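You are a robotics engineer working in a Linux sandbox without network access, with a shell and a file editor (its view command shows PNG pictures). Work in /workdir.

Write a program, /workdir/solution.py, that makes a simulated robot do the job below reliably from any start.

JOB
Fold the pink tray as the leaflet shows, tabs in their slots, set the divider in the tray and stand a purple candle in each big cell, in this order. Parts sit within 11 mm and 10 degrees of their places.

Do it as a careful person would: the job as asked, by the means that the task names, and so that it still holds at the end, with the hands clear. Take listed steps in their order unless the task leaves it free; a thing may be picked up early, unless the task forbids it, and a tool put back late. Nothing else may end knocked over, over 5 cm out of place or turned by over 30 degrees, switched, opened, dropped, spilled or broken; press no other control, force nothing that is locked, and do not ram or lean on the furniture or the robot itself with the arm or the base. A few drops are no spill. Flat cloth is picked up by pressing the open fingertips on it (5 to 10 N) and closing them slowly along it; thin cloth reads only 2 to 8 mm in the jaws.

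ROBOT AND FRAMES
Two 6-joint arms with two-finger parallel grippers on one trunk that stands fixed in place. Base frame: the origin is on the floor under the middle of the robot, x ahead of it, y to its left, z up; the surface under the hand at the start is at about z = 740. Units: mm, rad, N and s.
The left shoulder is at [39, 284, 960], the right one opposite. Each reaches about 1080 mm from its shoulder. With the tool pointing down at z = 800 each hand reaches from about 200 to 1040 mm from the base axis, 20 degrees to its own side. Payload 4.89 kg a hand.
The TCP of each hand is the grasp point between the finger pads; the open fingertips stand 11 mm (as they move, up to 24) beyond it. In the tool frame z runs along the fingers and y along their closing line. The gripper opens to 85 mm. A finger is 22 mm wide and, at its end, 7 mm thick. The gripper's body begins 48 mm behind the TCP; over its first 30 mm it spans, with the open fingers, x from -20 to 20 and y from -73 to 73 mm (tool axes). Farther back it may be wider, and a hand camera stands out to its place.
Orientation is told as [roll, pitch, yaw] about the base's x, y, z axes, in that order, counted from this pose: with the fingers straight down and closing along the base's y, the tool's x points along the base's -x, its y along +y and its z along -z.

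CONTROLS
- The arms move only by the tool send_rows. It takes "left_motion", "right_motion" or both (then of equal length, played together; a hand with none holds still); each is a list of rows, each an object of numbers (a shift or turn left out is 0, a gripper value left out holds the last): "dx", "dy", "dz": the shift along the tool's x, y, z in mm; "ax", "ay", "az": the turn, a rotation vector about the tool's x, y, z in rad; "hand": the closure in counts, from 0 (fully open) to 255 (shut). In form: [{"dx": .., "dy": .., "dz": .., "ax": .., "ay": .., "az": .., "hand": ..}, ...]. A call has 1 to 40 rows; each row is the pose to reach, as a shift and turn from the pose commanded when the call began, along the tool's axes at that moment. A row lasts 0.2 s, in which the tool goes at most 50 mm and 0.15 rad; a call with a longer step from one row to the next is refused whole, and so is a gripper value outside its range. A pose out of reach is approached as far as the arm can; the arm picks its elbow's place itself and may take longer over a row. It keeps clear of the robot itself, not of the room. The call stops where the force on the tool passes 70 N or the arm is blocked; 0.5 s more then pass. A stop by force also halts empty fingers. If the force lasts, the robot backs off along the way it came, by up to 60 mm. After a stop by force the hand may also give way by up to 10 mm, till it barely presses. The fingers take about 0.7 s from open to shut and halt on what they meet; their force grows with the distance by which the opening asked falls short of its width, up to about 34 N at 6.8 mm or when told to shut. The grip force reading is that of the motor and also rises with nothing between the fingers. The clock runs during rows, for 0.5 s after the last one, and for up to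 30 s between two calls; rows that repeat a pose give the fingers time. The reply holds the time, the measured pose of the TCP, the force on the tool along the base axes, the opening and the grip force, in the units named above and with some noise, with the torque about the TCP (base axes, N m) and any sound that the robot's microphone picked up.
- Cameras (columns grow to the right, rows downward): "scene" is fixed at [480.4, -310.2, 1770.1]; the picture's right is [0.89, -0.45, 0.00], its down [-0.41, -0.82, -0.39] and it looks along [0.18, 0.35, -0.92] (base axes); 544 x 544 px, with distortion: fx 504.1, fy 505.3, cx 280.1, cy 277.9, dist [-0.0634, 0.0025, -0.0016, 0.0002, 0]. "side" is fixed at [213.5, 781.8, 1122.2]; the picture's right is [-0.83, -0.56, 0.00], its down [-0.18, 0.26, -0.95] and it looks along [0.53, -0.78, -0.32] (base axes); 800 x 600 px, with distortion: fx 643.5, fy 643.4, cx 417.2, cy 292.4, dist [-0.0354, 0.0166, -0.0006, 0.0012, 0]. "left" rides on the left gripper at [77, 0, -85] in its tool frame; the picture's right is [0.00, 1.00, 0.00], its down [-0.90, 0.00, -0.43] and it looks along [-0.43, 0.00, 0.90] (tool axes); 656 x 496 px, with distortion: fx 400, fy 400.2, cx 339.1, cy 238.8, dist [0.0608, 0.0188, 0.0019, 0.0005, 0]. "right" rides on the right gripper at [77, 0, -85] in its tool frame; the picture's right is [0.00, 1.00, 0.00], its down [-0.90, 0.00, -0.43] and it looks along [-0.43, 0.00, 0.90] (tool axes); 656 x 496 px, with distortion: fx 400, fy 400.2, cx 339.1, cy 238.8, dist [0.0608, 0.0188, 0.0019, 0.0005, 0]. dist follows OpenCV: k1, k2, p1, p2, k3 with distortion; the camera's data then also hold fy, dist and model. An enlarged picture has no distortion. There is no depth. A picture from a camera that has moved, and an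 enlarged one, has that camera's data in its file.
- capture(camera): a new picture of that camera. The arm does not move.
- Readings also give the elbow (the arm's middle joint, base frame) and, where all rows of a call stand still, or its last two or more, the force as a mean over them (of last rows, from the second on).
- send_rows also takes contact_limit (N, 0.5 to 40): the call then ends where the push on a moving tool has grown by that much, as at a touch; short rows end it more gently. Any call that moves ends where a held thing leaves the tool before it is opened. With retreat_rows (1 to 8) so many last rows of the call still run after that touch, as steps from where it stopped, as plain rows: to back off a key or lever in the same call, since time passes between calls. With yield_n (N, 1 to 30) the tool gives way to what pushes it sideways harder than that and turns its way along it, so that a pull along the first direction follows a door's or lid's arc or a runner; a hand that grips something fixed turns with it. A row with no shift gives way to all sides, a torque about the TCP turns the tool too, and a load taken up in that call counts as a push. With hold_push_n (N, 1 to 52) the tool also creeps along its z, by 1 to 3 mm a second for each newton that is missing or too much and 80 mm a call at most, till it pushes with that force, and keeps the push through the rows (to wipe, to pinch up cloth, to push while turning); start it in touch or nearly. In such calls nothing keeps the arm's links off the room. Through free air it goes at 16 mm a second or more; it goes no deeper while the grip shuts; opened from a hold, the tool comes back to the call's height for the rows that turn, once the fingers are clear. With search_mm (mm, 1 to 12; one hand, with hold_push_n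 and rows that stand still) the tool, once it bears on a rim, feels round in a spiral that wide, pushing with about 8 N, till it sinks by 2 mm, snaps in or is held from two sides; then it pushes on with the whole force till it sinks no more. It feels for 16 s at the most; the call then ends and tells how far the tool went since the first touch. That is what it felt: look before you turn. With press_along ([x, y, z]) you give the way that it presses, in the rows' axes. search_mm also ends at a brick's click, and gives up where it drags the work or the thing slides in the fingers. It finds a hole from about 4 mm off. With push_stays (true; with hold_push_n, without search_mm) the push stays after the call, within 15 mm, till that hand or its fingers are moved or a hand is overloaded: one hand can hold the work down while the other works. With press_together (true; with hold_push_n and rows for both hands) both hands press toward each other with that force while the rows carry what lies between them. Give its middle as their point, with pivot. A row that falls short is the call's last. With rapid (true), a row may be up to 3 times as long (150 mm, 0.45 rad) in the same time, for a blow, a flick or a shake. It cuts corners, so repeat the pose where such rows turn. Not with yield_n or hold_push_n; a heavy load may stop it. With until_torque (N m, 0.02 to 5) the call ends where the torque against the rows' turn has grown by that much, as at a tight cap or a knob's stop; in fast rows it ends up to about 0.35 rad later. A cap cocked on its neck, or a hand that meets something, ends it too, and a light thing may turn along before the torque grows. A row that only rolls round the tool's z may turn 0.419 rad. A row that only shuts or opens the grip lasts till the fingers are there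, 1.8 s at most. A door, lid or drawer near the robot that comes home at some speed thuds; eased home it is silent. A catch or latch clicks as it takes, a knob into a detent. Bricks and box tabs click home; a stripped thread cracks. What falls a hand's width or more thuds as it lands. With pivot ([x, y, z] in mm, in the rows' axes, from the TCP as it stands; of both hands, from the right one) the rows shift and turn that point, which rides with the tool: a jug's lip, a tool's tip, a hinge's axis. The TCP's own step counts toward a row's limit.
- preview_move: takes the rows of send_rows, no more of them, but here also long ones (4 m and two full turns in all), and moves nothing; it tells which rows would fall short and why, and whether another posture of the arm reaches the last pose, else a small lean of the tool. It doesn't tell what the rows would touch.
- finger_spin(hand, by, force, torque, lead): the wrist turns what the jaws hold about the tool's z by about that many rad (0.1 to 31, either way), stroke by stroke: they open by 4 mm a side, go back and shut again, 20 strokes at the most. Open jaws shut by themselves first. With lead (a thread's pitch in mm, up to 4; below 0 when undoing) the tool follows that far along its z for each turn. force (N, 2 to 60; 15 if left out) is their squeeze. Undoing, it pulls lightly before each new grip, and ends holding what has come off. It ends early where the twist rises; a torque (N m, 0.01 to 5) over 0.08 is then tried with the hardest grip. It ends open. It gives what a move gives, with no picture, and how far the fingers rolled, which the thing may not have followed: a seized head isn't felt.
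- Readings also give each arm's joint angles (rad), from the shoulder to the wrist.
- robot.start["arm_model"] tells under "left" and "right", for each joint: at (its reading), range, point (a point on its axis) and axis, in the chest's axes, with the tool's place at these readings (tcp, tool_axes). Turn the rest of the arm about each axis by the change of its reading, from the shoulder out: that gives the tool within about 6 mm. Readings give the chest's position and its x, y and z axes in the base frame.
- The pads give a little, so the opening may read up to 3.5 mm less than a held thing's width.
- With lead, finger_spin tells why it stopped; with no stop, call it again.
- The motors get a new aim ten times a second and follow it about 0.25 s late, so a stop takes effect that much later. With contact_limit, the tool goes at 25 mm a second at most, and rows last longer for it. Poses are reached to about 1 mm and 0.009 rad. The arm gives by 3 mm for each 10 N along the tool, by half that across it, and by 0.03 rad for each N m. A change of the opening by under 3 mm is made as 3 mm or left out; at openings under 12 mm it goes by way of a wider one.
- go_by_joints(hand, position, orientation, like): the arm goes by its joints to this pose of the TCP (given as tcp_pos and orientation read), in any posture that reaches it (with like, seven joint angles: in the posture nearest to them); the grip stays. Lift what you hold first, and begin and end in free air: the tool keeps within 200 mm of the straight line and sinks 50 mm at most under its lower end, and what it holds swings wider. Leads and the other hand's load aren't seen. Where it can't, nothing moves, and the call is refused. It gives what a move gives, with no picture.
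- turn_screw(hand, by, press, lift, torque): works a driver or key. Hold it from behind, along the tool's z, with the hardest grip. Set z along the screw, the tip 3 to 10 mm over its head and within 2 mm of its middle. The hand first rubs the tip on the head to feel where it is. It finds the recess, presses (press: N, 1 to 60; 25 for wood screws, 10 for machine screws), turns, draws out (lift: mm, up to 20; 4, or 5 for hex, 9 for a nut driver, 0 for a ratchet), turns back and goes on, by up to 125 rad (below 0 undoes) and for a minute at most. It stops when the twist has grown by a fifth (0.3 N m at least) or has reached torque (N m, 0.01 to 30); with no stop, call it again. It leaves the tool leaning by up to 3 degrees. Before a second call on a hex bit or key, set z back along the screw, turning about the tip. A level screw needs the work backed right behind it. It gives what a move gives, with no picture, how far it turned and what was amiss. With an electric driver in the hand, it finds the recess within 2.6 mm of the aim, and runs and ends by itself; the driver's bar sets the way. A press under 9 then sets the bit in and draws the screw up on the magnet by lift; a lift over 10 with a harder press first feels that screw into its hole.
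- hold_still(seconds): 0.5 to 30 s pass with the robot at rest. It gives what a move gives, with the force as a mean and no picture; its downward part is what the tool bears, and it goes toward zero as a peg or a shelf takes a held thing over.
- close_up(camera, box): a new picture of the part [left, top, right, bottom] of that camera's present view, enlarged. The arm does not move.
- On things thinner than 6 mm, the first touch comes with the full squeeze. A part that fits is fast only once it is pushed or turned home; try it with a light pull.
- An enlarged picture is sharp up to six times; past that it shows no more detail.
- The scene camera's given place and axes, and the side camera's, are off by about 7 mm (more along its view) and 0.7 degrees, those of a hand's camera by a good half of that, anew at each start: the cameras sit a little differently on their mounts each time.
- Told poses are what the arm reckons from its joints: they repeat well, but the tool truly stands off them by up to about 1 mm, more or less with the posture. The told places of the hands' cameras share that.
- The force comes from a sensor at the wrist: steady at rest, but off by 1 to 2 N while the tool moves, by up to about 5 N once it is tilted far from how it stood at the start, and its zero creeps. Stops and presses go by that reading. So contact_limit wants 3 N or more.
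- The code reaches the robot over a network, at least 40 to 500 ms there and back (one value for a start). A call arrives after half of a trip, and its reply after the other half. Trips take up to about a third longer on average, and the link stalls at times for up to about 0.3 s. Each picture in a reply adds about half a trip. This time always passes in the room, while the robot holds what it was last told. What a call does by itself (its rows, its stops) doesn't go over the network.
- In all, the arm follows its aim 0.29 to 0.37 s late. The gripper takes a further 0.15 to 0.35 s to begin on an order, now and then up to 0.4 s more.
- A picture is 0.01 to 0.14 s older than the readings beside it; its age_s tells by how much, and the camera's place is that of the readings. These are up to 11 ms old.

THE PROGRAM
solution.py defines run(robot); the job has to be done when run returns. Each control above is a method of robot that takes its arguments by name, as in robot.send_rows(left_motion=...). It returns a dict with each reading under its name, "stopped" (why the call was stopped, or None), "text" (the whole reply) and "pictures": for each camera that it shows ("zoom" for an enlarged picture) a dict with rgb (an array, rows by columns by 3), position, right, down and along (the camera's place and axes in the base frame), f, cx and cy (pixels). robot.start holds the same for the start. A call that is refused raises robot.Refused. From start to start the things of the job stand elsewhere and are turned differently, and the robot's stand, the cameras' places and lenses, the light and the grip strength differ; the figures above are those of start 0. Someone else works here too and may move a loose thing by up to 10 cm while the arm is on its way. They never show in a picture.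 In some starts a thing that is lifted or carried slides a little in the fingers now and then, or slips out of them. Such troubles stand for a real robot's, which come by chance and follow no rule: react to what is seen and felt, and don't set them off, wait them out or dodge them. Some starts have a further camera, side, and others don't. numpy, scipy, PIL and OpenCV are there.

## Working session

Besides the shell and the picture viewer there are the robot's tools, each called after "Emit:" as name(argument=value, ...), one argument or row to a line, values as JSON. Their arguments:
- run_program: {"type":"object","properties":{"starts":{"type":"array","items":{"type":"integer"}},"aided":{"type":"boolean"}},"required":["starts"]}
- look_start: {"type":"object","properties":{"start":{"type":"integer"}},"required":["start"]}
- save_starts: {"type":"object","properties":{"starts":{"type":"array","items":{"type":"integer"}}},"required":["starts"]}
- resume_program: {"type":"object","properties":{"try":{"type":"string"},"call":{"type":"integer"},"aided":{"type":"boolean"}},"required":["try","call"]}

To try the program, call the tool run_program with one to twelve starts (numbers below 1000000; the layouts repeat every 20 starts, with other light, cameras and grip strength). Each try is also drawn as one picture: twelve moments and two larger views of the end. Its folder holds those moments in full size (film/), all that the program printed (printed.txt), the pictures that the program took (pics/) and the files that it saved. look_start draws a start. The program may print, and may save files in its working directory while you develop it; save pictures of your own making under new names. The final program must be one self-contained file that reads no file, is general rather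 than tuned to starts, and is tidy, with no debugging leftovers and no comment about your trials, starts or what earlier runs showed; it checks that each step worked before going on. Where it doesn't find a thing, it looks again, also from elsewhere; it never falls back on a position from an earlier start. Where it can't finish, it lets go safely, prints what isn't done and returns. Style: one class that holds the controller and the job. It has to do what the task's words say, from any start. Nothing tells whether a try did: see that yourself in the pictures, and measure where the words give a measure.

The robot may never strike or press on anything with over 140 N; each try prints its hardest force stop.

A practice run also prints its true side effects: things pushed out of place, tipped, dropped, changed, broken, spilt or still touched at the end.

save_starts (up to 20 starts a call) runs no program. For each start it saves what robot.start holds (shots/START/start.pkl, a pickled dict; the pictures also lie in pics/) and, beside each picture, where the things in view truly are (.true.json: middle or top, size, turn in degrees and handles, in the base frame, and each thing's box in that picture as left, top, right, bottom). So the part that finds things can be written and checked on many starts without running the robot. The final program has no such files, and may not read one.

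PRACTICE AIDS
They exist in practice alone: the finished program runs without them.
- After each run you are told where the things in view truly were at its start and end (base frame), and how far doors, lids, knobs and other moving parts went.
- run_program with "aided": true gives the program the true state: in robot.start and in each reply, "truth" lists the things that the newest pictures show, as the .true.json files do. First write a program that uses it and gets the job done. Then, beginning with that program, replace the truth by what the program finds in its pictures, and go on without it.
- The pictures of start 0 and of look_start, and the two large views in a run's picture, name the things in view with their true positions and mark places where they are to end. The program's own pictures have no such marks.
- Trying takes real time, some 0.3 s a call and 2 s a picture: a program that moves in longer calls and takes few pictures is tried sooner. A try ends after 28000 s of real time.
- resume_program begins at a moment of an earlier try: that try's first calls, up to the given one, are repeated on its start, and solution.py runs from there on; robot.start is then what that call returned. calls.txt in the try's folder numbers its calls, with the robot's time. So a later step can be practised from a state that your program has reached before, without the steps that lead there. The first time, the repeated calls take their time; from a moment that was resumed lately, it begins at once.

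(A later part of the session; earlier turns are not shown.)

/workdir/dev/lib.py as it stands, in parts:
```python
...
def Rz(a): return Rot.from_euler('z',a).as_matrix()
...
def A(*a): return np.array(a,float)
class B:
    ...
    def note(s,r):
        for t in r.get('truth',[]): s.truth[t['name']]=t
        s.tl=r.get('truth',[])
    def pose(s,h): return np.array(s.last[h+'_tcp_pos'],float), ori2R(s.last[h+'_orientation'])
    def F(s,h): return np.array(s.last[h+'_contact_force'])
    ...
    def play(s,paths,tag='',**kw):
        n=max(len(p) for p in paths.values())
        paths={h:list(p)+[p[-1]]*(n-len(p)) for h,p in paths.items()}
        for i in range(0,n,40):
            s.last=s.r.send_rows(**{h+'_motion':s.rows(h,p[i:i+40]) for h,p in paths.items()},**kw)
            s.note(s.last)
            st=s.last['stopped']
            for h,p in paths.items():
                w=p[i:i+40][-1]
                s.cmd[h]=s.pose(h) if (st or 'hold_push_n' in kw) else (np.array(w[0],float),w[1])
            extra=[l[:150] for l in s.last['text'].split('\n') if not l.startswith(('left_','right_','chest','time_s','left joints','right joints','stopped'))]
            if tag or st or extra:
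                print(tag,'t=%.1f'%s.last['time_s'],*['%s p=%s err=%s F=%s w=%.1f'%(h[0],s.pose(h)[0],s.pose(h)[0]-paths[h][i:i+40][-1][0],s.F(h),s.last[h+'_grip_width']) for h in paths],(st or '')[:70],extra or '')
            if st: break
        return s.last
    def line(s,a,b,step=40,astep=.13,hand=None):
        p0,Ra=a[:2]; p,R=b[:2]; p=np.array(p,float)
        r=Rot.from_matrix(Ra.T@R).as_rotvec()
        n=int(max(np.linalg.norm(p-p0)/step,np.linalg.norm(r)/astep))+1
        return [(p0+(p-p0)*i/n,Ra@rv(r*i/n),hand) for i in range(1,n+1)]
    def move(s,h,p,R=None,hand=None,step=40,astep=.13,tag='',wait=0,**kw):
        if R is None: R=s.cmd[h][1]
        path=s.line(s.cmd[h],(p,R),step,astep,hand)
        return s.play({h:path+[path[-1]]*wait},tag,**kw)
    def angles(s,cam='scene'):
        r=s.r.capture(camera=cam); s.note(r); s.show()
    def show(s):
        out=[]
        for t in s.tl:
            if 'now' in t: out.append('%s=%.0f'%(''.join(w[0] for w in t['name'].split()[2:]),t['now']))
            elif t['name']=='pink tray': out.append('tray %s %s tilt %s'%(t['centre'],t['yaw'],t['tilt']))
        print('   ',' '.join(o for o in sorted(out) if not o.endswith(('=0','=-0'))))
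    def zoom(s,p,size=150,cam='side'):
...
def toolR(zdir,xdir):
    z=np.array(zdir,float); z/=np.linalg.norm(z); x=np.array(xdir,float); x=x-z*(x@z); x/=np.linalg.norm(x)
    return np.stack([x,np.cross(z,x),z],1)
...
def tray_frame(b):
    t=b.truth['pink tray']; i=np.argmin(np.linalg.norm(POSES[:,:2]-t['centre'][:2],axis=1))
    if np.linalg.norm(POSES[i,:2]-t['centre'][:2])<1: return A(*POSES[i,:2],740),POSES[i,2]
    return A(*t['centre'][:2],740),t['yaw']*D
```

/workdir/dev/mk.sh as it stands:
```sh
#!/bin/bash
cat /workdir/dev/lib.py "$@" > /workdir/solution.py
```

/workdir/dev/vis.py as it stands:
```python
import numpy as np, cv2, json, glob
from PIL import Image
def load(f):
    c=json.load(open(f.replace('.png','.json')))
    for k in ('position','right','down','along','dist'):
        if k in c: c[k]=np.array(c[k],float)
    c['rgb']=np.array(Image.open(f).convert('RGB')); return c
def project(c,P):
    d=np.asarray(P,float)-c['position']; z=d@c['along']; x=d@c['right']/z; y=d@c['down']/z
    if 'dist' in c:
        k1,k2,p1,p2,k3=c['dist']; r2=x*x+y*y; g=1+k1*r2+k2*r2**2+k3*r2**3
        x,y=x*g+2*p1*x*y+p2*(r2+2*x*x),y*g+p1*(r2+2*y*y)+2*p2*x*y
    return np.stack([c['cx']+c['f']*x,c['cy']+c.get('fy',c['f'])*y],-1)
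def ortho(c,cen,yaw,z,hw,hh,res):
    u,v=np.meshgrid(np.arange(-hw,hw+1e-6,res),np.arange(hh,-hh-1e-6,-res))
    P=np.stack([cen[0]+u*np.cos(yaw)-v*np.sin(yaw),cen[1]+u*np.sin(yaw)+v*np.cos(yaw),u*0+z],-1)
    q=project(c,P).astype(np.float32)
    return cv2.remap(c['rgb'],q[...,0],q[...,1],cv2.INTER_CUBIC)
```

```bash
cd /workdir; cat > dev/e3.py <<'E'
def run(robot):
    b=B(robot)
    c,yaw=tray_frame(b)
    if np.cos(yaw)<0: yaw+=np.pi
    T=Rz(yaw); W=lambda u,v,z:c+T@A(u,v,z)
    Rh=T@toolR([0,np.sin(30*D),-np.cos(30*D)],[-1,0,0]); tip=lambda p,R:p-R[:,2]*24
    b.move('left',W(0,200,150),T@toolR([0,0,-1],[0,1,0]),hand=255)
    b.move('right',tip(W(0,-25,100),Rh),Rh,hand=255)
    b.move('right',tip(W(0,-25,14),Rh),Rh)
    b.move('right',tip(W(0,-25,-5),Rh),Rh,step=2,contact_limit=6)
    p=b.cmd['right'][0]; b.move('right',p-A(0,0,12),step=3,tag='press',wait=2)
    Rf=T@toolR([0,0,-1],[0,1,0])
    b.angles('side')
    loc=lambda:T.T@(b.pose('left')[0]-c)-A(0,11,24)
    def rep(tag): print(tag,loc(),T.T@b.F('left'),T.T@b.F('right'),'%.1f'%b.truth['pink tray back wall']['now'],b.truth['pink tray']['centre'])
    for inter in (2,4):
        b.move('left',tip(W(0,122,10),Rf),Rf)
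        b.move('left',tip(W(0,122,0.2),Rf),Rf,step=3,wait=2); rep('down')
        b.move('left',tip(W(0,105,0.2),Rf),Rf,step=1,contact_limit=4); rep('edge')
        v0=loc()[1]+11
        def arc(th,inter): return (tip(W(0,v0-46.6*(1-np.cos(th*D))-inter,0.2+46.6*np.sin(th*D)),Rf),Rf)
        b.play({'left':[arc(0,inter)]*2}); rep('pre')
        r=robot.hold_still(seconds=1); b.last=r; b.note(r); rep('wait')
        for a in (2,4,8,15):
            b.play({'left':[arc(a,inter+a/10)]}); rep('arc %d'%a)
        b.zoom(W(0,90,10),60)
E
dev/mk.sh dev/e3.py
```

```text
(no output)
```

Emit:
run_program(
  starts=[17],
  aided=true,
)

```text
start 17: the program ran to its end; ended at 40 s after 26 calls; force stops 0; side effects: market tray is still touched; picture: runs/006_start17/film.png
truly, at the start (base frame, mm): pink tray middle [698.0, 60.0, 741.0], turned -23.0 degrees; card divider middle [614.0, -168.0, 762.0], turned 96.0 degrees; blossom candle middle [653.0, -342.0, 759.0], turned -6.0 degrees; blossom candle middle [756.0, -136.0, 773.0], turned 170.0 degrees; blossom candle middle [801.0, -261.0, 773.0], turned 42.0 degrees; pink tray left wall top middle [574.0, 114.0, 741.0], turned to -0.0 degrees (shut 90.0, open 0.0); pink tray left back ear middle [630.0, 174.0, 741.0], turned to 0.0 degrees (shut 90.0, open 0.0); pink tray left inner wall middle [551.0, 124.0, 741.0], turned to -0.0 degrees (shut 90.0, open 0.0); pink tray left outer wall middle [598.0, 103.0, 741.0], turned to 0.0 degrees (shut 90.0, open 0.0); pink tray left front ear middle [568.0, 31.0, 741.0], turned to -0.0 degrees (shut 90.0, open 0.0); pink tray back wall middle [730.0, 133.0, 741.0], turned to -0.0 degrees (shut 90.0, open 0.0); pink tray front wall middle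 [666.0, -13.0, 741.0], turned to -0.0 degrees (shut 90.0, open 0.0); candle board middle [715.0, -213.0, 746.0], turned -94.0 degrees; pink tray right back ear middle [828.0, 89.0, 741.0], turned to -0.0 degrees (shut 90.0, open 0.0); pink tray right outer wall middle [798.0, 16.0, 741.0], turned to 0.0 degrees (shut 90.0, open 0.0); pink tray right front ear middle [766.0, -54.0, 741.0], turned to -0.0 degrees (shut 90.0, open 0.0)
truly, at the end (base frame, mm): pink tray middle [696.0, 55.0, 741.0], turned -23.0 degrees; card divider middle [614.0, -168.0, 762.0], turned 96.0 degrees; blossom candle middle [653.0, -342.0, 759.0], turned -6.0 degrees; blossom candle middle [756.0, -136.0, 773.0], turned 170.0 degrees; blossom candle middle [801.0, -261.0, 773.0], turned 42.0 degrees; pink tray back wall middle [728.0, 128.0, 741.0], turned to -0.0 degrees (shut 90.0, open 0.0); pink tray front wall middle [664.0, -18.0, 741.0], turned to 0.0 degrees (shut 90.0, open 0.0); pink tray left outer wall middle [596.0, 98.0, 741.0], turned to 0.0 degrees (shut 90.0, open 0.0); pink tray right outer wall middle [797.0, 11.0, 741.0], turned to 0.0 degrees (shut 90.0, open 0.0); pink tray right back ear middle [826.0, 83.0, 741.0], turned to 0.0 degrees (shut 90.0, open 0.0); pink tray left back ear middle [628.0, 169.0, 741.0], turned to 0.0 degrees (shut 90.0, open 0.0); pink tray left front ear middle [566.0, 26.0, 741.0], turned to 0.0 degrees (shut 90.0, open 0.0); pink tray right front ear middle [764.0, -60.0, 741.0], turned to 0.0 degrees (shut 90.0, open 0.0); pink tray left wall top middle [572.0, 108.0, 741.0], turned to -0.0 degrees (shut 90.0, open 0.0); pink tray right wall top middle [820.0, 1.0, 741.0], turned to -0.0 degrees (shut 90.0, open 0.0); pink tray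 left inner wall middle [549.0, 118.0, 741.0], turned to -0.0 degrees (shut 90.0, open 0.0)
truly, parts that move: pink tray left wall top turns from 90 (shut) to 0 (open) degrees: -0 at the start, -0 to -0 on the way, -0 at the end; pink tray left back ear turns from 90 (shut) to 0 (open) degrees: 0 at the start, 0 to 0 on the way, 0 at the end; pink tray left inner wall turns from 90 (shut) to 0 (open) degrees: -0 at the start, -0 to -0 on the way, -0 at the end; pink tray left outer wall turns from 90 (shut) to 0 (open) degrees: 0 at the start, 0 to 0 on the way, 0 at the end; pink tray left front ear turns from 90 (shut) to 0 (open) degrees: -0 at the start, -0 to -0 on the way, 0 at the end; pink tray back wall turns from 90 (shut) to 0 (open) degrees: -0 at the start, -0 to 1 on the way, -0 at the end; pink tray front wall turns from 90 (shut) to 0 (open) degrees: -0 at the start, -0 to -0 on the way, 0 at the end; pink tray right back ear turns from 90 (shut) to 0 (open) degrees: -0 at the start, -0 to -0 on the way, 0 at the end
 t=11.1 r p=[683.8  26.2 764.8] err=[0.4 0.3 9. ] F=[-2.1  1.   2.5] w=0.0 stopped in row 9 (right hand): the force on the tool changed by as muc 
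press t=13.3 r p=[683.7  25.9 763.2] err=[-0.1 -0.3 10.4] F=[-6.1 -0.6 23.2] w=0.0  
    tray [698.0, 60.0, 741.0] -23.0 tilt 0
down [ -1.3 111.2   0.5] [ 0.4 -0.1 -0.3] [-5.2 -2.8 23.6] -0.0 [698.0, 60.0, 741.0]
 t=20.0 l p=[742.7 164.6 764.6] err=[2.9 8.4 0.4] F=[0.5 0.6 0.1] w=0.0 stopped in row 13 (left hand): the force on the tool changed by as muc 
edge [ -0.6 102.8   0.6] [0.2 0.7 0.1] [-2.2 -0.1  4.4] 0.0 [698.0, 60.0, 741.0]
pre [ -0.1 101.6   0.3] [-0.1  2.9  0.3] [-2.3 -1.7  4.1] 0.2 [698.0, 59.0, 741.0]
wait [ -0.1 101.6   0.3] [0.1 2.5 0.3] [-2.3 -1.8  4.3] 0.2 [698.0, 59.0, 741.0]
arc 2 [  0.5 101.5   1.1] [0.3 2.2 0.5] [-2.3 -2.2  4.3] 0.9 [698.0, 59.0, 741.0]
arc 4 [  0.1 100.3   3.1] [ 0.  -0.3  0. ] [-2.4 -2.   4.4] 1.0 [698.0, 59.0, 741.0]
arc 8 [ 0.6 99.7  6.2] [-0.4 -0.5  0.1] [-2.4 -1.9  4.1] 1.0 [698.0, 59.0, 741.0]
arc 15 [ 0.2 97.7 12.3] [-0.3 -0.3  0.3] [-2.5 -1.8  4.6] 1.0 [698.0, 59.0, 741.0]
    bw=1 tray [698.0, 59.0, 741.0] -24.0 tilt 0
down [ -0.5 111.5   0.1] [ 0.1 -0.3  0.7] [-2.5 -1.6  4.6] 0.9 [698.0, 59.0, 741.0]
 t=33.1 l p=[742.6 162.9 764. ] err=[ 2.8  6.7 -0.2] F=[-0.1 -0.5  0.3] w=0.0 stopped in row 14 (left hand): the force on the tool changed by as muc 
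edge [ -0.1 101.2   0. ] [ 0.1 -0.5  0.3] [-2.4 -0.2  1.3] 0.1 [697.0, 57.0, 741.0]
pre [ 0.1 97.1  0.2] [-0.1 -1.1  0. ] [-2.3 -0.2  1. ] -0.0 [696.0, 55.0, 741.0]
wait [ 0.1 97.1  0.1] [ 0.1 -1.   0. ] [-2.2 -0.4  0.6] -0.0 [696.0, 55.0, 741.0]
arc 2 [-0.1 97.2  1.2] [ 0.  -0.5 -0.4] [-2.2 -0.1  0.6] -0.0 [696.0, 55.0, 741.0]
arc 4 [-0.  97.3  3.2] [ 0.7 -0.3 -0.2] [-2.2 -0.1  0.8] -0.0 [696.0, 55.0, 741.0]
arc 8 [-0.1 96.1  6. ] [ 0.1 -0.6 -0.1] [-2.4 -0.3  0.7] -0.0 [696.0, 55.0, 741.0]
arc 15 [-0.  94.6 11.7] [-0.2 -0.4 -0.6] [-1.9 -0.5  0.6] -0.0 [696.0, 55.0, 741.0]
    tray [696.0, 55.0, 741.0] -23.0 tilt 0
```

```bash
cd /workdir; python3 - <<'E'
s=open('dev/lib.py').read()
s=s.replace("            extra=[","            if st: s.cmd={h:s.pose(h) for h in s.cmd}\n            extra=[")
s=s.replace("if tag or st or extra:","if tag or extra or (st and 'contact_limit' not in kw):")
open('dev/lib.py','w').write(s)
E
cat > dev/e3.py <<'E'
def run(robot):
    b=B(robot)
    c,yaw=tray_frame(b)
    if np.cos(yaw)<0: yaw+=np.pi
    T=Rz(yaw); W=lambda u,v,z:c+T@A(u,v,z)
    Rh=T@toolR([0,np.sin(30*D),-np.cos(30*D)],[-1,0,0]); tip=lambda p,R:p-R[:,2]*24
    b.move('left',W(0,200,150),T@toolR([0,0,-1],[0,1,0]),hand=255)
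    b.move('right',tip(W(0,-25,100),Rh),Rh,hand=255)
    b.move('right',tip(W(0,-25,14),Rh),Rh)
    b.move('right',tip(W(0,-25,-5),Rh),Rh,step=2,contact_limit=6)
    p=b.cmd['right'][0]; b.move('right',p-A(0,0,12),step=3,tag='press',wait=2)
    Rf=T@toolR([0,0,-1],[0,1,0])
    b.angles('side')
    loc=lambda:T.T@(b.pose('left')[0]-c)-A(0,11,24)
    def rep(tag): print(tag,loc(),T.T@b.F('left'),'%.1f'%b.truth['pink tray back wall']['now'],b.truth['pink tray']['centre'])
    inter=2.5
    b.move('left',tip(W(0,122,10),Rf),Rf)
    b.move('left',tip(W(0,118,0.),Rf),Rf,step=3,wait=2); rep('down')
    v0=102.6+11
    def arc(th,inter): return (tip(W(0,v0-46.6*(1-np.cos(th*D))-inter,46.6*np.sin(th*D)),Rf),Rf)
    b.move('left',*arc(0,inter),step=2,wait=2); rep('pre')
    for a in (2,4,8,15,25,35,45):
        b.move('left',*arc(a,inter),step=2,wait=2); rep('arc %d'%a)
    b.zoom(W(0,70,30),90)
    for v in (80,67,55,45,35):
        b.move('left',tip(W(0,v,28),Rf),step=5,wait=2); rep('v %d'%v)
        b.move('left',tip(W(0,125,28),Rf),step=15,wait=2); rep('  free')
    for k in (5,30):
        r=robot.hold_still(seconds=k); b.note(r); b.show()
    b.zoom(W(0,70,30),90)
E
dev/mk.sh dev/e3.py
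```

```text
(no output)
```

Emit:
run_program(
  starts=[17],
  aided=true,
)

```text
start 17: the program ran to its end; ended at 98 s after 30 calls; force stops 0; side effects: market tray is still touched; picture: runs/007_start17/film.png
truly, at the start (base frame, mm): pink tray middle [698.0, 60.0, 741.0], turned -23.0 degrees; card divider middle [614.0, -168.0, 762.0], turned 96.0 degrees; blossom candle middle [653.0, -342.0, 759.0], turned -6.0 degrees; blossom candle middle [756.0, -136.0, 773.0], turned 170.0 degrees; blossom candle middle [801.0, -261.0, 773.0], turned 42.0 degrees; pink tray left wall top middle [574.0, 114.0, 741.0], turned to -0.0 degrees (shut 90.0, open 0.0); pink tray left back ear middle [630.0, 174.0, 741.0], turned to 0.0 degrees (shut 90.0, open 0.0); pink tray left inner wall middle [551.0, 124.0, 741.0], turned to -0.0 degrees (shut 90.0, open 0.0); pink tray left outer wall middle [598.0, 103.0, 741.0], turned to 0.0 degrees (shut 90.0, open 0.0); pink tray left front ear middle [568.0, 31.0, 741.0], turned to -0.0 degrees (shut 90.0, open 0.0); pink tray back wall middle [730.0, 133.0, 741.0], turned to -0.0 degrees (shut 90.0, open 0.0); pink tray front wall middle [666.0, -13.0, 741.0], turned to -0.0 degrees (shut 90.0, open 0.0); candle board middle [715.0, -213.0, 746.0], turned -94.0 degrees; pink tray right back ear middle [828.0, 89.0, 741.0], turned to -0.0 degrees (shut 90.0, open 0.0); pink tray right outer wall middle [798.0, 16.0, 741.0], turned to 0.0 degrees (shut 90.0, open 0.0); pink tray right front ear middle [766.0, -54.0, 741.0], turned to -0.0 degrees (shut 90.0, open 0.0)
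truly, at the end (base frame, mm): pink tray middle [699.0, 60.0, 741.0], turned -23.0 degrees; card divider middle [614.0, -168.0, 762.0], turned 96.0 degrees; blossom candle middle [653.0, -342.0, 759.0], turned -6.0 degrees; blossom candle middle [756.0, -136.0, 773.0], turned 170.0 degrees; blossom candle middle [801.0, -261.0, 773.0], turned 42.0 degrees; pink tray front wall middle [667.0, -13.0, 741.0], turned to 0.0 degrees (shut 90.0, open 0.0); pink tray back wall middle [730.0, 133.0, 741.0], turned to 0.9 degrees (shut 90.0, open 0.0); pink tray right front ear middle [767.0, -54.0, 741.0], turned to 0.0 degrees (shut 90.0, open 0.0); pink tray right outer wall middle [799.0, 17.0, 741.0], turned to 0.0 degrees (shut 90.0, open 0.0); pink tray left front ear middle [569.0, 31.0, 741.0], turned to 0.0 degrees (shut 90.0, open 0.0); pink tray left outer wall middle [598.0, 103.0, 741.0], turned to 0.0 degrees (shut 90.0, open 0.0); pink tray left back ear middle [631.0, 174.0, 741.0], turned to -0.0 degrees (shut 90.0, open 0.0); pink tray right back ear middle [829.0, 89.0, 741.0], turned to -0.0 degrees (shut 90.0, open 0.0); pink tray right wall top middle [823.0, 6.0, 741.0], turned to -0.0 degrees (shut 90.0, open 0.0); pink tray left wall top middle [575.0, 114.0, 741.0], turned to -0.0 degrees (shut 90.0, open 0.0); pink tray right inner wall middle [846.0, -4.0, 741.0], turned to -0.0 degrees (shut 90.0, open 0.0)
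truly, parts that move: pink tray left wall top turns from 90 (shut) to 0 (open) degrees: -0 at the start, -0 to -0 on the way, -0 at the end; pink tray left back ear turns from 90 (shut) to 0 (open) degrees: 0 at the start, 0 to 0 on the way, -0 at the end; pink tray left inner wall turns from 90 (shut) to 0 (open) degrees: -0 at the start, -0 to -0 on the way, -0 at the end; pink tray left outer wall turns from 90 (shut) to 0 (open) degrees: 0 at the start, 0 to 0 on the way, 0 at the end; pink tray left front ear turns from 90 (shut) to 0 (open) degrees: -0 at the start, -0 to -0 on the way, 0 at the end; pink tray back wall turns from 90 (shut) to 0 (open) degrees: -0 at the start, -0 to 3.9 on the way, 0.9 at the end; pink tray front wall turns from 90 (shut) to 0 (open) degrees: -0 at the start, -0 to -0 on the way, 0 at the end; pink tray right back ear turns from 90 (shut) to 0 (open) degrees: -0 at the start, -0 to -0 on the way, -0 at the end
press t=13.3 r p=[683.7  25.9 763.2] err=[-0.1 -0.3 10.4] F=[-6.1 -0.6 23.2] w=0.0  
    tray [698.0, 60.0, 741.0] -23.0 tilt 0
down [ -0.6 107.3   0.5] [ 0.4  0.2 -0.2] -0.0 [698.0, 60.0, 741.0]
pre [ -0.7 102.8   0.8] [0.5 6.7 0.3] 0.6 [698.0, 60.0, 741.0]
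arc 2 [ -0.5 102.8   2. ] [-1.3  5.3 -0.1] 2.2 [698.0, 60.0, 741.0]
arc 4 [ -0.8 102.5   3.8] [0.7 6.9 0. ] 3.9 [698.0, 60.0, 741.0]
arc 8 [-0.9 99.8  7.2] [-0.2 -0.1 -0.1] 1.0 [698.0, 60.0, 741.0]
arc 15 [-0.7 98.6 13.1] [ 0.1 -0.6 -0.5] 1.0 [698.0, 60.0, 741.0]
arc 25 [-0.5 95.5 20.1] [-0.  -0.2 -0.2] 1.0 [698.0, 60.0, 741.0]
arc 35 [-0.6 91.9 27.2] [ 0.2  0.3 -0.4] 1.0 [698.0, 60.0, 741.0]
arc 45 [-0.9 86.9 33. ] [ 0.4 -0.2 -0.4] 1.0 [698.0, 60.0, 741.0]
    bw=1 tray [698.0, 60.0, 741.0] -23.0 tilt 0
v 80 [-0.5 68.9 28.1] [-0.2 -0.1  0. ] 1.0 [698.0, 60.0, 741.0]
  free [ -1.  113.9  28.8] [-0.8  0.4  0.1] 1.0 [698.0, 60.0, 741.0]
v 67 [-0.5 55.8 28.7] [ 0.  -0.5 -0.3] 1.0 [698.0, 60.0, 741.0]
  free [ -0.6 113.8  28. ] [-0.  -0.2  0.3] 1.0 [698.0, 60.0, 741.0]
v 55 [-0.7 44.  28. ] [-0.4  0.2 -0.3] 1.0 [699.0, 60.0, 741.0]
  free [ -0.4 113.8  28.5] [-0.3 -0.8  0.3] 1.0 [699.0, 60.0, 741.0]
v 45 [-0.4 33.8 28.4] [ 0.1 -0.5 -0.1] 1.0 [699.0, 60.0, 741.0]
  free [ -1.  113.9  28.7] [-0.3 -0.9 -0.2] 1.0 [699.0, 60.0, 741.0]
v 35 [-0.  23.9 28.4] [-0.3 -0.   0.3] 1.0 [699.0, 60.0, 741.0]
  free [ -0.  113.8  28.6] [-0.4 -0.4 -0.1] 1.0 [699.0, 60.0, 741.0]
    bw=1 tray [699.0, 60.0, 741.0] -23.0 tilt 0
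    bw=1 tray [699.0, 60.0, 741.0] -23.0 tilt 0
    bw=1 tray [699.0, 60.0, 741.0] -23.0 tilt 0
```

```bash
cd /workdir; python3 - <<'E'
s=open('dev/e3.py').read()
a=s.index("    inter=2.5"); e=s.index("    b.zoom(W(0,70,30),90)")
s=s[:a]+'''    v0=102.6+11
    def arc(th,inter,dz): return (tip(W(0,v0-46.6*(1-np.cos(th*D))-inter,dz+46.6*np.sin(th*D)),Rf),Rf)
    for inter in (1.5,1.5,2,2.5):
        b.move('left',tip(W(0,122,10),Rf),Rf)
        b.move('left',tip(W(0,118,-1.),Rf),Rf,step=3,wait=2); rep('down')
        b.move('left',*arc(0,inter,-1),step=2,wait=2); rep('pre')
        for a0,a1 in ((0,4),(4,8),(8,20),(20,45)):
            b.play({'left':[arc(a,inter,-1) for a in np.linspace(a0,a1,6)[1:]]}); rep('arc %d'%a1)
        if b.truth['pink tray back wall']['now']>30: break
'''+s[e:]
s=s.replace("b.move('left',tip(W(0,v,28),Rf),step=5,wait=2); rep('v %d'%v)","b.move('left',tip(W(0,100,22),Rf));b.move('left',tip(W(0,v,22),Rf),step=5,wait=2); rep('v %d'%v)").replace("W(0,125,28)","W(0,125,22)")
open('dev/e3.py','w').write(s)
E
dev/mk.sh dev/e3.py
```

```text
(no output)
```

Emit:
run_program(
  starts=[17],
  aided=true,
)

```text
start 17: the program ran to its end; ended at 105 s after 39 calls; force stops 0; side effects: market tray is still touched; picture: runs/008_start17/film.png
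truly, at the start (base frame, mm): pink tray middle [698.0, 60.0, 741.0], turned -23.0 degrees; card divider middle [614.0, -168.0, 762.0], turned 96.0 degrees; blossom candle middle [653.0, -342.0, 759.0], turned -6.0 degrees; blossom candle middle [756.0, -136.0, 773.0], turned 170.0 degrees; blossom candle middle [801.0, -261.0, 773.0], turned 42.0 degrees; pink tray left wall top middle [574.0, 114.0, 741.0], turned to -0.0 degrees (shut 90.0, open 0.0); pink tray left back ear middle [630.0, 174.0, 741.0], turned to 0.0 degrees (shut 90.0, open 0.0); pink tray left inner wall middle [551.0, 124.0, 741.0], turned to -0.0 degrees (shut 90.0, open 0.0); pink tray left outer wall middle [598.0, 103.0, 741.0], turned to 0.0 degrees (shut 90.0, open 0.0); pink tray left front ear middle [568.0, 31.0, 741.0], turned to -0.0 degrees (shut 90.0, open 0.0); pink tray back wall middle [730.0, 133.0, 741.0], turned to -0.0 degrees (shut 90.0, open 0.0); pink tray front wall middle [666.0, -13.0, 741.0], turned to -0.0 degrees (shut 90.0, open 0.0); candle board middle [715.0, -213.0, 746.0], turned -94.0 degrees; pink tray right back ear middle [828.0, 89.0, 741.0], turned to -0.0 degrees (shut 90.0, open 0.0); pink tray right outer wall middle [798.0, 16.0, 741.0], turned to 0.0 degrees (shut 90.0, open 0.0); pink tray right front ear middle [766.0, -54.0, 741.0], turned to -0.0 degrees (shut 90.0, open 0.0)
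truly, at the end (base frame, mm): pink tray middle [699.0, 60.0, 741.0], turned -23.0 degrees; card divider middle [614.0, -168.0, 762.0], turned 96.0 degrees; blossom candle middle [653.0, -342.0, 759.0], turned -6.0 degrees; blossom candle middle [756.0, -136.0, 773.0], turned 170.0 degrees; blossom candle middle [801.0, -261.0, 773.0], turned 42.0 degrees; pink tray front wall middle [667.0, -13.0, 741.0], turned to 0.0 degrees (shut 90.0, open 0.0); pink tray back wall middle [723.0, 116.0, 764.0], turned to 77.0 degrees (shut 90.0, open 0.0); pink tray right outer wall middle [799.0, 16.0, 741.0], turned to 0.0 degrees (shut 90.0, open 0.0); pink tray right front ear middle [766.0, -55.0, 741.0], turned to 0.1 degrees (shut 90.0, open 0.0); pink tray left outer wall middle [598.0, 103.0, 741.0], turned to 0.2 degrees (shut 90.0, open 0.0); pink tray left front ear middle [569.0, 31.0, 741.0], turned to 0.0 degrees (shut 90.0, open 0.0); pink tray left back ear middle [624.0, 159.0, 762.0], turned to -0.3 degrees (shut 90.0, open 0.0); pink tray right back ear middle [822.0, 73.0, 762.0], turned to -0.3 degrees (shut 90.0, open 0.0); pink tray right wall top middle [823.0, 6.0, 741.0], turned to -0.0 degrees (shut 90.0, open 0.0); pink tray left wall top middle [575.0, 113.0, 741.0], turned to -0.0 degrees (shut 90.0, open 0.0); pink tray right inner wall middle [846.0, -4.0, 741.0], turned to -0.0 degrees (shut 90.0, open 0.0)
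truly, parts that move: pink tray left wall top turns from 90 (shut) to 0 (open) degrees: -0 at the start, -0 to -0 on the way, -0 at the end; pink tray left back ear turns from 90 (shut) to 0 (open) degrees: 0 at the start, -13 to 0 on the way, -0.3 at the end; pink tray left inner wall turns from 90 (shut) to 0 (open) degrees: -0 at the start, -0 to -0 on the way, -0 at the end; pink tray left outer wall turns from 90 (shut) to 0 (open) degrees: 0 at the start, 0 to 1 on the way, 0.2 at the end; pink tray left front ear turns from 90 (shut) to 0 (open) degrees: -0 at the start, -0 to -0 on the way, 0 at the end; pink tray back wall turns from 90 (shut) to 0 (open) degrees: -0 at the start, -0 to 144.2 on the way, 77 at the end; pink tray front wall turns from 90 (shut) to 0 (open) degrees: -0 at the start, -0 to -0 on the way, 0 at the end; pink tray right back ear turns from 90 (shut) to 0 (open) degrees: -0 at the start, -13 to -0 on the way, -0.3 at the end
press t=13.2 r p=[684.3  25.8 762.9] err=[ 0.  -0.1 10.2] F=[-6.3 -0.8 22.8] w=0.0  
    tray [698.0, 60.0, 741.0] -23.0 tilt 0
down [ -0.5 106.7   0.3] [ 0.2 -0.9  1.2] -0.0 [698.0, 60.0, 741.0]
pre [ -0.4 102.9   0. ] [0.6 4.8 1.7] -0.0 [698.0, 60.0, 741.0]
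arc 4 [ -0.5 102.8   2.2] [-1.1  5.4 -0.1] 2.6 [698.0, 60.0, 741.0]
arc 8 [ -0.3 100.2   5.8] [-0.4  0.2 -0.1] 1.1 [698.0, 60.0, 741.0]
arc 20 [-0.3 98.4 15.5] [-0.1  0.4 -0.1] 1.1 [698.0, 60.0, 741.0]
arc 45 [-0.5 87.1 32.8] [ 0.1 -0.3  0.3] 1.1 [698.0, 60.0, 741.0]
down [ -0.7 107.2   0.2] [-0.9 -0.8  2.7] 1.1 [698.0, 60.0, 741.0]
pre [ -0.3 103.   -0.1] [1.  4.5 1.3] 1.0 [698.0, 60.0, 741.0]
arc 4 [ -0.5 102.9   2.2] [ 1.1  3.7 -0.3] 3.3 [698.0, 60.0, 741.0]
arc 8 [ -0.5 102.5   5.2] [-0.2  4.9 -0.5] 7.0 [698.0, 60.0, 741.0]
arc 20 [ -0.5 100.5  14.8] [-0.7  6.8 -1.4] 18.6 [698.0, 60.0, 741.0]
arc 45 [-0.9 89.4 33.7] [-1.2  4.9  2.4] 45.7 [698.0, 60.0, 741.0]
    bw=46 tray [698.0, 60.0, 741.0] -23.0 tilt 0
v 80 [-0.7 69.4 23. ] [0.2 1.9 0.8] 73.7 [698.0, 59.0, 741.0]
  free [ -0.4 114.6  22.8] [ 0.1 -0.6 -0.2] 35.2 [698.0, 59.0, 741.0]
v 67 [-0.7 56.7 22.7] [0.4 2.8 0.3] 90.0 [698.0, 59.0, 741.0]
  free [ -0.2 114.   22.6] [ 0.1 -0.4 -0.1] 44.7 [698.0, 59.0, 741.0]
v 55 [-0.2 45.3 22.1] [0.5 3.6 0.2] 118.1 [699.0, 59.0, 741.0]
  free [ -0.8 114.3  22. ] [ 0.3 -0.3  0.4] 59.8 [699.0, 59.0, 741.0]
v 45 [ 0.  34.8 22.3] [0.7 2.5 0.9] 136.4 [699.0, 59.0, 741.0]
  free [ -0.4 114.1  21.7] [-0.3 -0.3  0. ] 69.9 [699.0, 59.0, 741.0]
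v 35 [-0.3 26.3 23.3] [-0.2  5.4  3.2] 144.2 [699.0, 59.0, 741.0]
  free [ -0.3 114.8  21.8] [ 0.2 -0.4 -0.2] 77.1 [699.0, 59.0, 741.0]
    bw=77 tray [699.0, 60.0, 741.0] -23.0 tilt 0
    bw=77 tray [699.0, 60.0, 741.0] -23.0 tilt 0
    bw=77 tray [699.0, 60.0, 741.0] -23.0 tilt 0
```

```bash
cd /workdir; python3 - <<'E'
import sys; sys.path.insert(0,'dev')
from vis import *
ims=[]
for s in range(20):
    c=load(f'shots/{s}/pics/000_scene.png')
    im=ortho(c,(700,100),-np.pi/2,740,580,300,3).copy()
    for x in (400,500,600,700,800,900):
        y=int((1000-x)/3); cv2.line(im,(0,y),(8,y),(255,255,0),1); cv2.line(im,(190,y),(196,y),(255,255,0),1)
    for y in range(-400,700,100):
        x=int((680-y)/3); cv2.line(im,(x,190 if y else 180),(x,200),(255,255,0),1)
    cv2.putText(im,str(s),(10,15),0,.5,(255,255,255))
    ims.append(im)
Image.fromarray(np.vstack([np.hstack(ims[i:i+4]) for i in range(0,20,4)])).save('/tmp/a.png')
E
```

```text
(no output)
```

View /tmp/a.png

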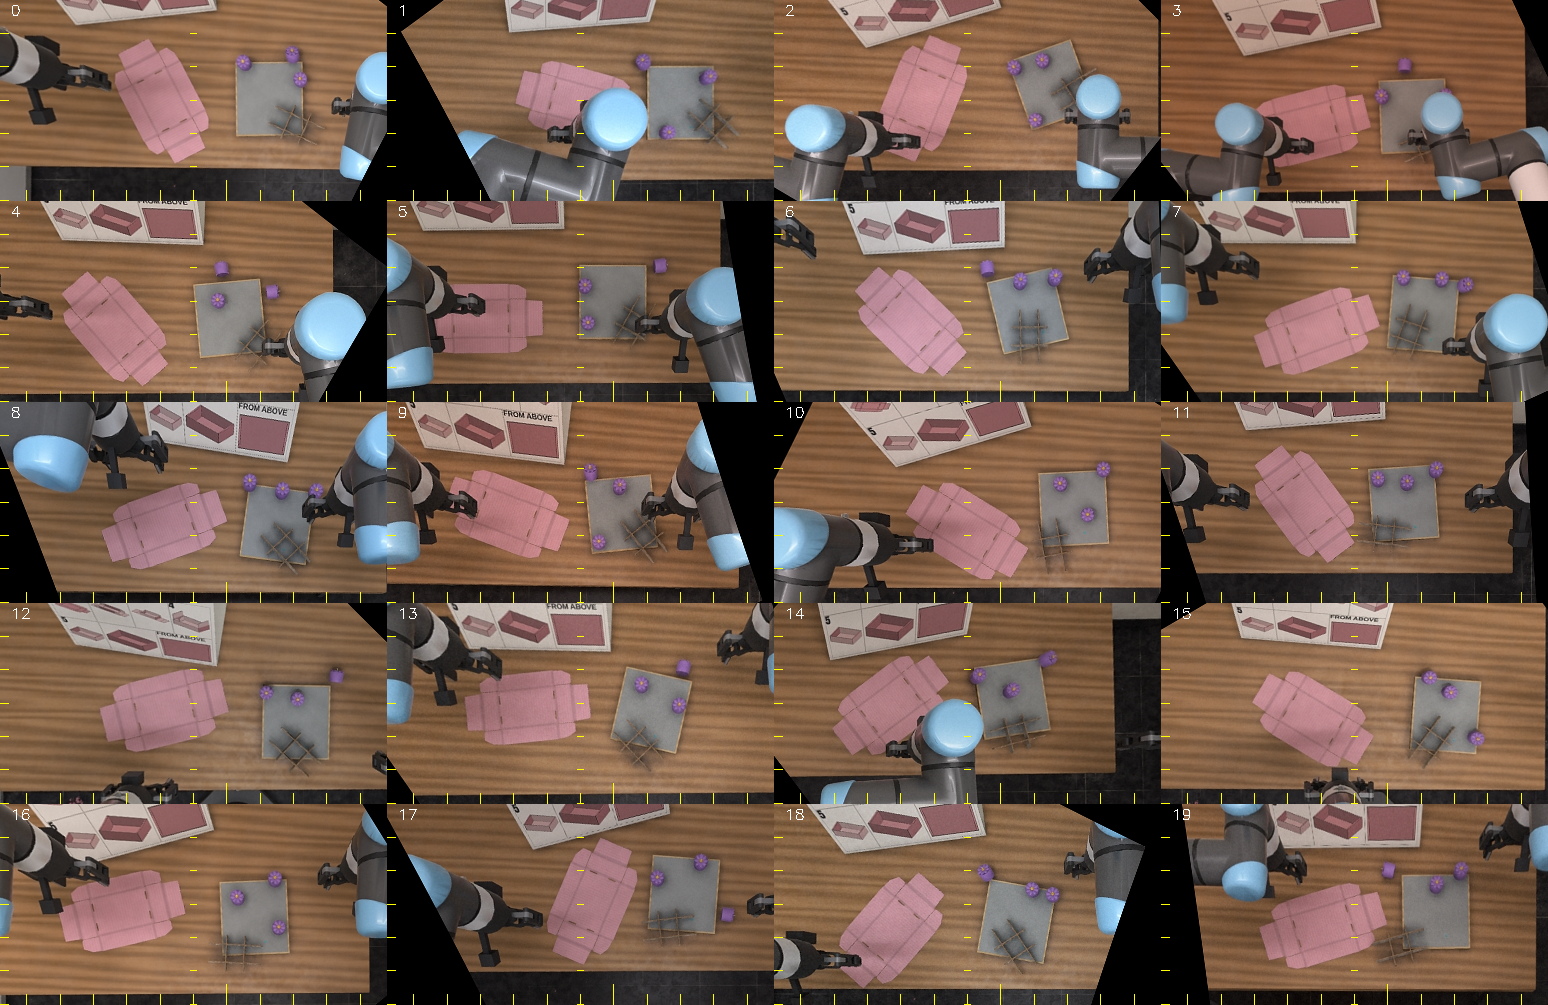

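```bash
cd /workdir; cat >> dev/lib.py <<'E'
LOC={'back wall':(0,56),'front wall':(0,-56),'left outer wall':(-86,0),'right outer wall':(86,0)}
def tiplen(w): return float(np.interp(w,[0,10,21.2,42.3,64.4,75,85.2],[24,24.3,24.2,22.2,18.1,15,11.1]))
def counts(w): return float(np.interp(w,[0,21.2,42.3,64.4,85.2],[255,192,128,64,0]))
class F(B):
    def frame(s,cam='scene'):
        r=s.r.capture(camera=cam); s.note(r)
        t=[x for x in s.tl if x['name']=='pink tray'][0]; c=A(*t['centre'][:2]); y=t['yaw']*D
        P=[c];Q=[A(0,0)]
        for x in s.tl:
            k=x['name'][10:]
            if k in LOC: P.append(A(*x['pivot'][:2])); Q.append(A(*LOC[k]))
        P=np.array(P);Q=np.array(Q)
        if len(P)>3:
            p=P-P.mean(0);q=Q-Q.mean(0); y=np.arctan2((q[:,0]*p[:,1]-q[:,1]*p[:,0]).sum(),(p*q).sum()); c=P.mean(0)-Rz(y)[:2,:2]@Q.mean(0)
        s.flip=np.cos(y)<0
        if s.flip: y=(y+2*np.pi)%(2*np.pi)-np.pi
        s.c=A(*c,740); s.yaw=y; s.T=Rz(y); print('frame',s.c,'%.1f'%(y/D),s.flip); s.show()
    def W(s,*p): return s.c+s.T@A(*p)
    def wp(s,tip,R,w):
        R=s.T@R
        return (s.W(*tip)-R[:,2]*tiplen(w),R,counts(w))
    def thru(s,h,wps,step=40,wait=0,tag='',**kw):
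        path=[];a=s.cmd[h]
        for w in wps:
            path+=s.line(a,w,step,.13,w[2]); a=w
        s.play({h:path+[path[-1]]*wait},**kw)
        if tag:
            R=s.pose(h)[1]; w=s.last[h+'_grip_width']
            print(tag,s.T.T@(s.pose(h)[0]+R[:,2]*tiplen(w)-s.c),'F',s.T.T@s.F(h),'w%.0f'%w,end=''); s.show()
    def hold(s,side,u=0):
        h='left' if side>0 else 'right'; t=25*D
        R=toolR([0,-side*np.sin(t),-np.cos(t)],[0,side,0])
        z=2+11*np.sin(t)
        s.thru(h,[s.wp((u,side*8,110),R,50),s.wp((u,side*8,z+6),R,50)])
        s.thru(h,[s.wp((u,side*8,z-10),R,50)],step=3,wait=2,tag='hold')
    def clear(s,side):
        h='left' if side>0 else 'right'
        p,R=s.cmd[h]; s.move(h,p+A(0,0,20),step=10); s.move(h,p+A(0,0,110)); s.move(h,p+A(0,side*150,110))
E
cat > dev/e4.py <<'E'
def slide(b,x,y):
    b.frame()
    R=toolR([0,0,-1],[0,1,0])
    b.thru('left',[b.wp((0,0,100),R,80),b.wp((0,0,8),R,80)])
    b.thru('left',[b.wp((0,0,-2),R,80)],step=3,wait=2,tag='press')
    b.c=A(x,y,740); b.T=np.eye(3)
    b.move('left',*b.wp((0,0,-2),R,80)[:2],step=10,astep=.06,wait=2,tag='slid')
    b.thru('left',[b.wp((0,0,15),R,80),b.wp((0,0,100),R,80),b.wp((0,200,120),R,0)])
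    b.frame()
def wall(b,s,top=165):
    h='left' if s>0 else 'right'
    R=toolR([0,0,-1],[0,s,0]); L=46.6
    at=lambda v,z:b.wp((0,s*(v+11),z),R,0)
    arc=lambda a,i:at(56+L*np.cos(a*D)-i,L*np.sin(a*D)-1)
    b.thru(h,[at(125,100),at(109,10)]); b.thru(h,[at(107,-1)],step=3,wait=1)
    i=1.8
    for a in (3.5,7):
        b.thru(h,[arc(0,i)],step=2,wait=2,tag='edge')
        b.thru(h,[arc(a,i)],step=1,wait=1,tag='stroke')
        b.thru(h,[arc(a,-4),at(107,-1)],step=3,wait=1,tag='back')
    b.thru(h,[arc(0,i)],step=2,wait=2)
    b.thru(h,[arc(a,i) for a in (2,4,6,9,12,16,20,25,30,36,42,48,54,60)],tag='arc')
    arc2=lambda a:at(56+32*np.cos(a*D)+np.sin(a*D),1+32*np.sin(a*D)-np.cos(a*D))
    b.thru(h,[at(70,36)]+[arc2(a) for a in np.linspace(90,top,10)],step=6,wait=3,tag='over')
    b.thru(h,[arc2(a) for a in np.linspace(top,90,6)]+[at(80,36),at(90,100)],tag='free')
def ear(b,s,e,end=6):
    h='left' if s>0 else 'right'
    R=toolR([0,0,-1],[-1,0,0]); w=40
    def at(pu,pv,z=15,w=w): return b.wp((e*pu,s*(pv+w/2),z),R,w)
    def sweep(a):
        d=A(np.cos(a*D),-np.sin(a*D)); n=A(np.sin(a*D),np.cos(a*D))
        r=np.interp(a,[0,90,90.01,180],[24,35,27,30]); p=A(83.3,58)+r*d+n
        return at(p[0]+11,p[1]+(8 if a<=90 else 0))
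    b.thru(h,[at(115,82,100),at(115,82)],wait=1)
    b.thru(h,[sweep(a) for a in range(0,91,15)],step=6,tag='ear90')
    b.thru(h,[sweep(a) for a in (105,120,135)],step=6,tag='ear135')
    b.thru(h,[at(66,37)],step=6)
    b.thru(h,[at(66,57-ww/2,15,ww) for ww in (30,20,12,end)],wait=3,tag='pinch')
    b.thru(h,[at(66,57-ww/2,15,ww) for ww in (20,30,40)],wait=2)
    b.thru(h,[sweep(a) for a in (135,120,105,90,70)]+[(sweep(70)[0]+A(0,0,85),)+sweep(70)[1:]],tag='free')
def run(robot):
    b=F(robot)
    slide(b,610,90)
    b.hold(-1); wall(b,1); b.zoom(b.W(0,0,40),130)
    b.clear(-1); b.hold(1); wall(b,-1); b.angles('scene')
    ear(b,-1,-1); ear(b,-1,1); b.zoom(b.W(0,0,40),130)
    b.clear(1); b.hold(-1); b.angles('side')
    ear(b,1,-1); ear(b,1,1); b.zoom(b.W(0,0,40),130)
E
dev/mk.sh dev/e4.py
```

```text
(no output)
```

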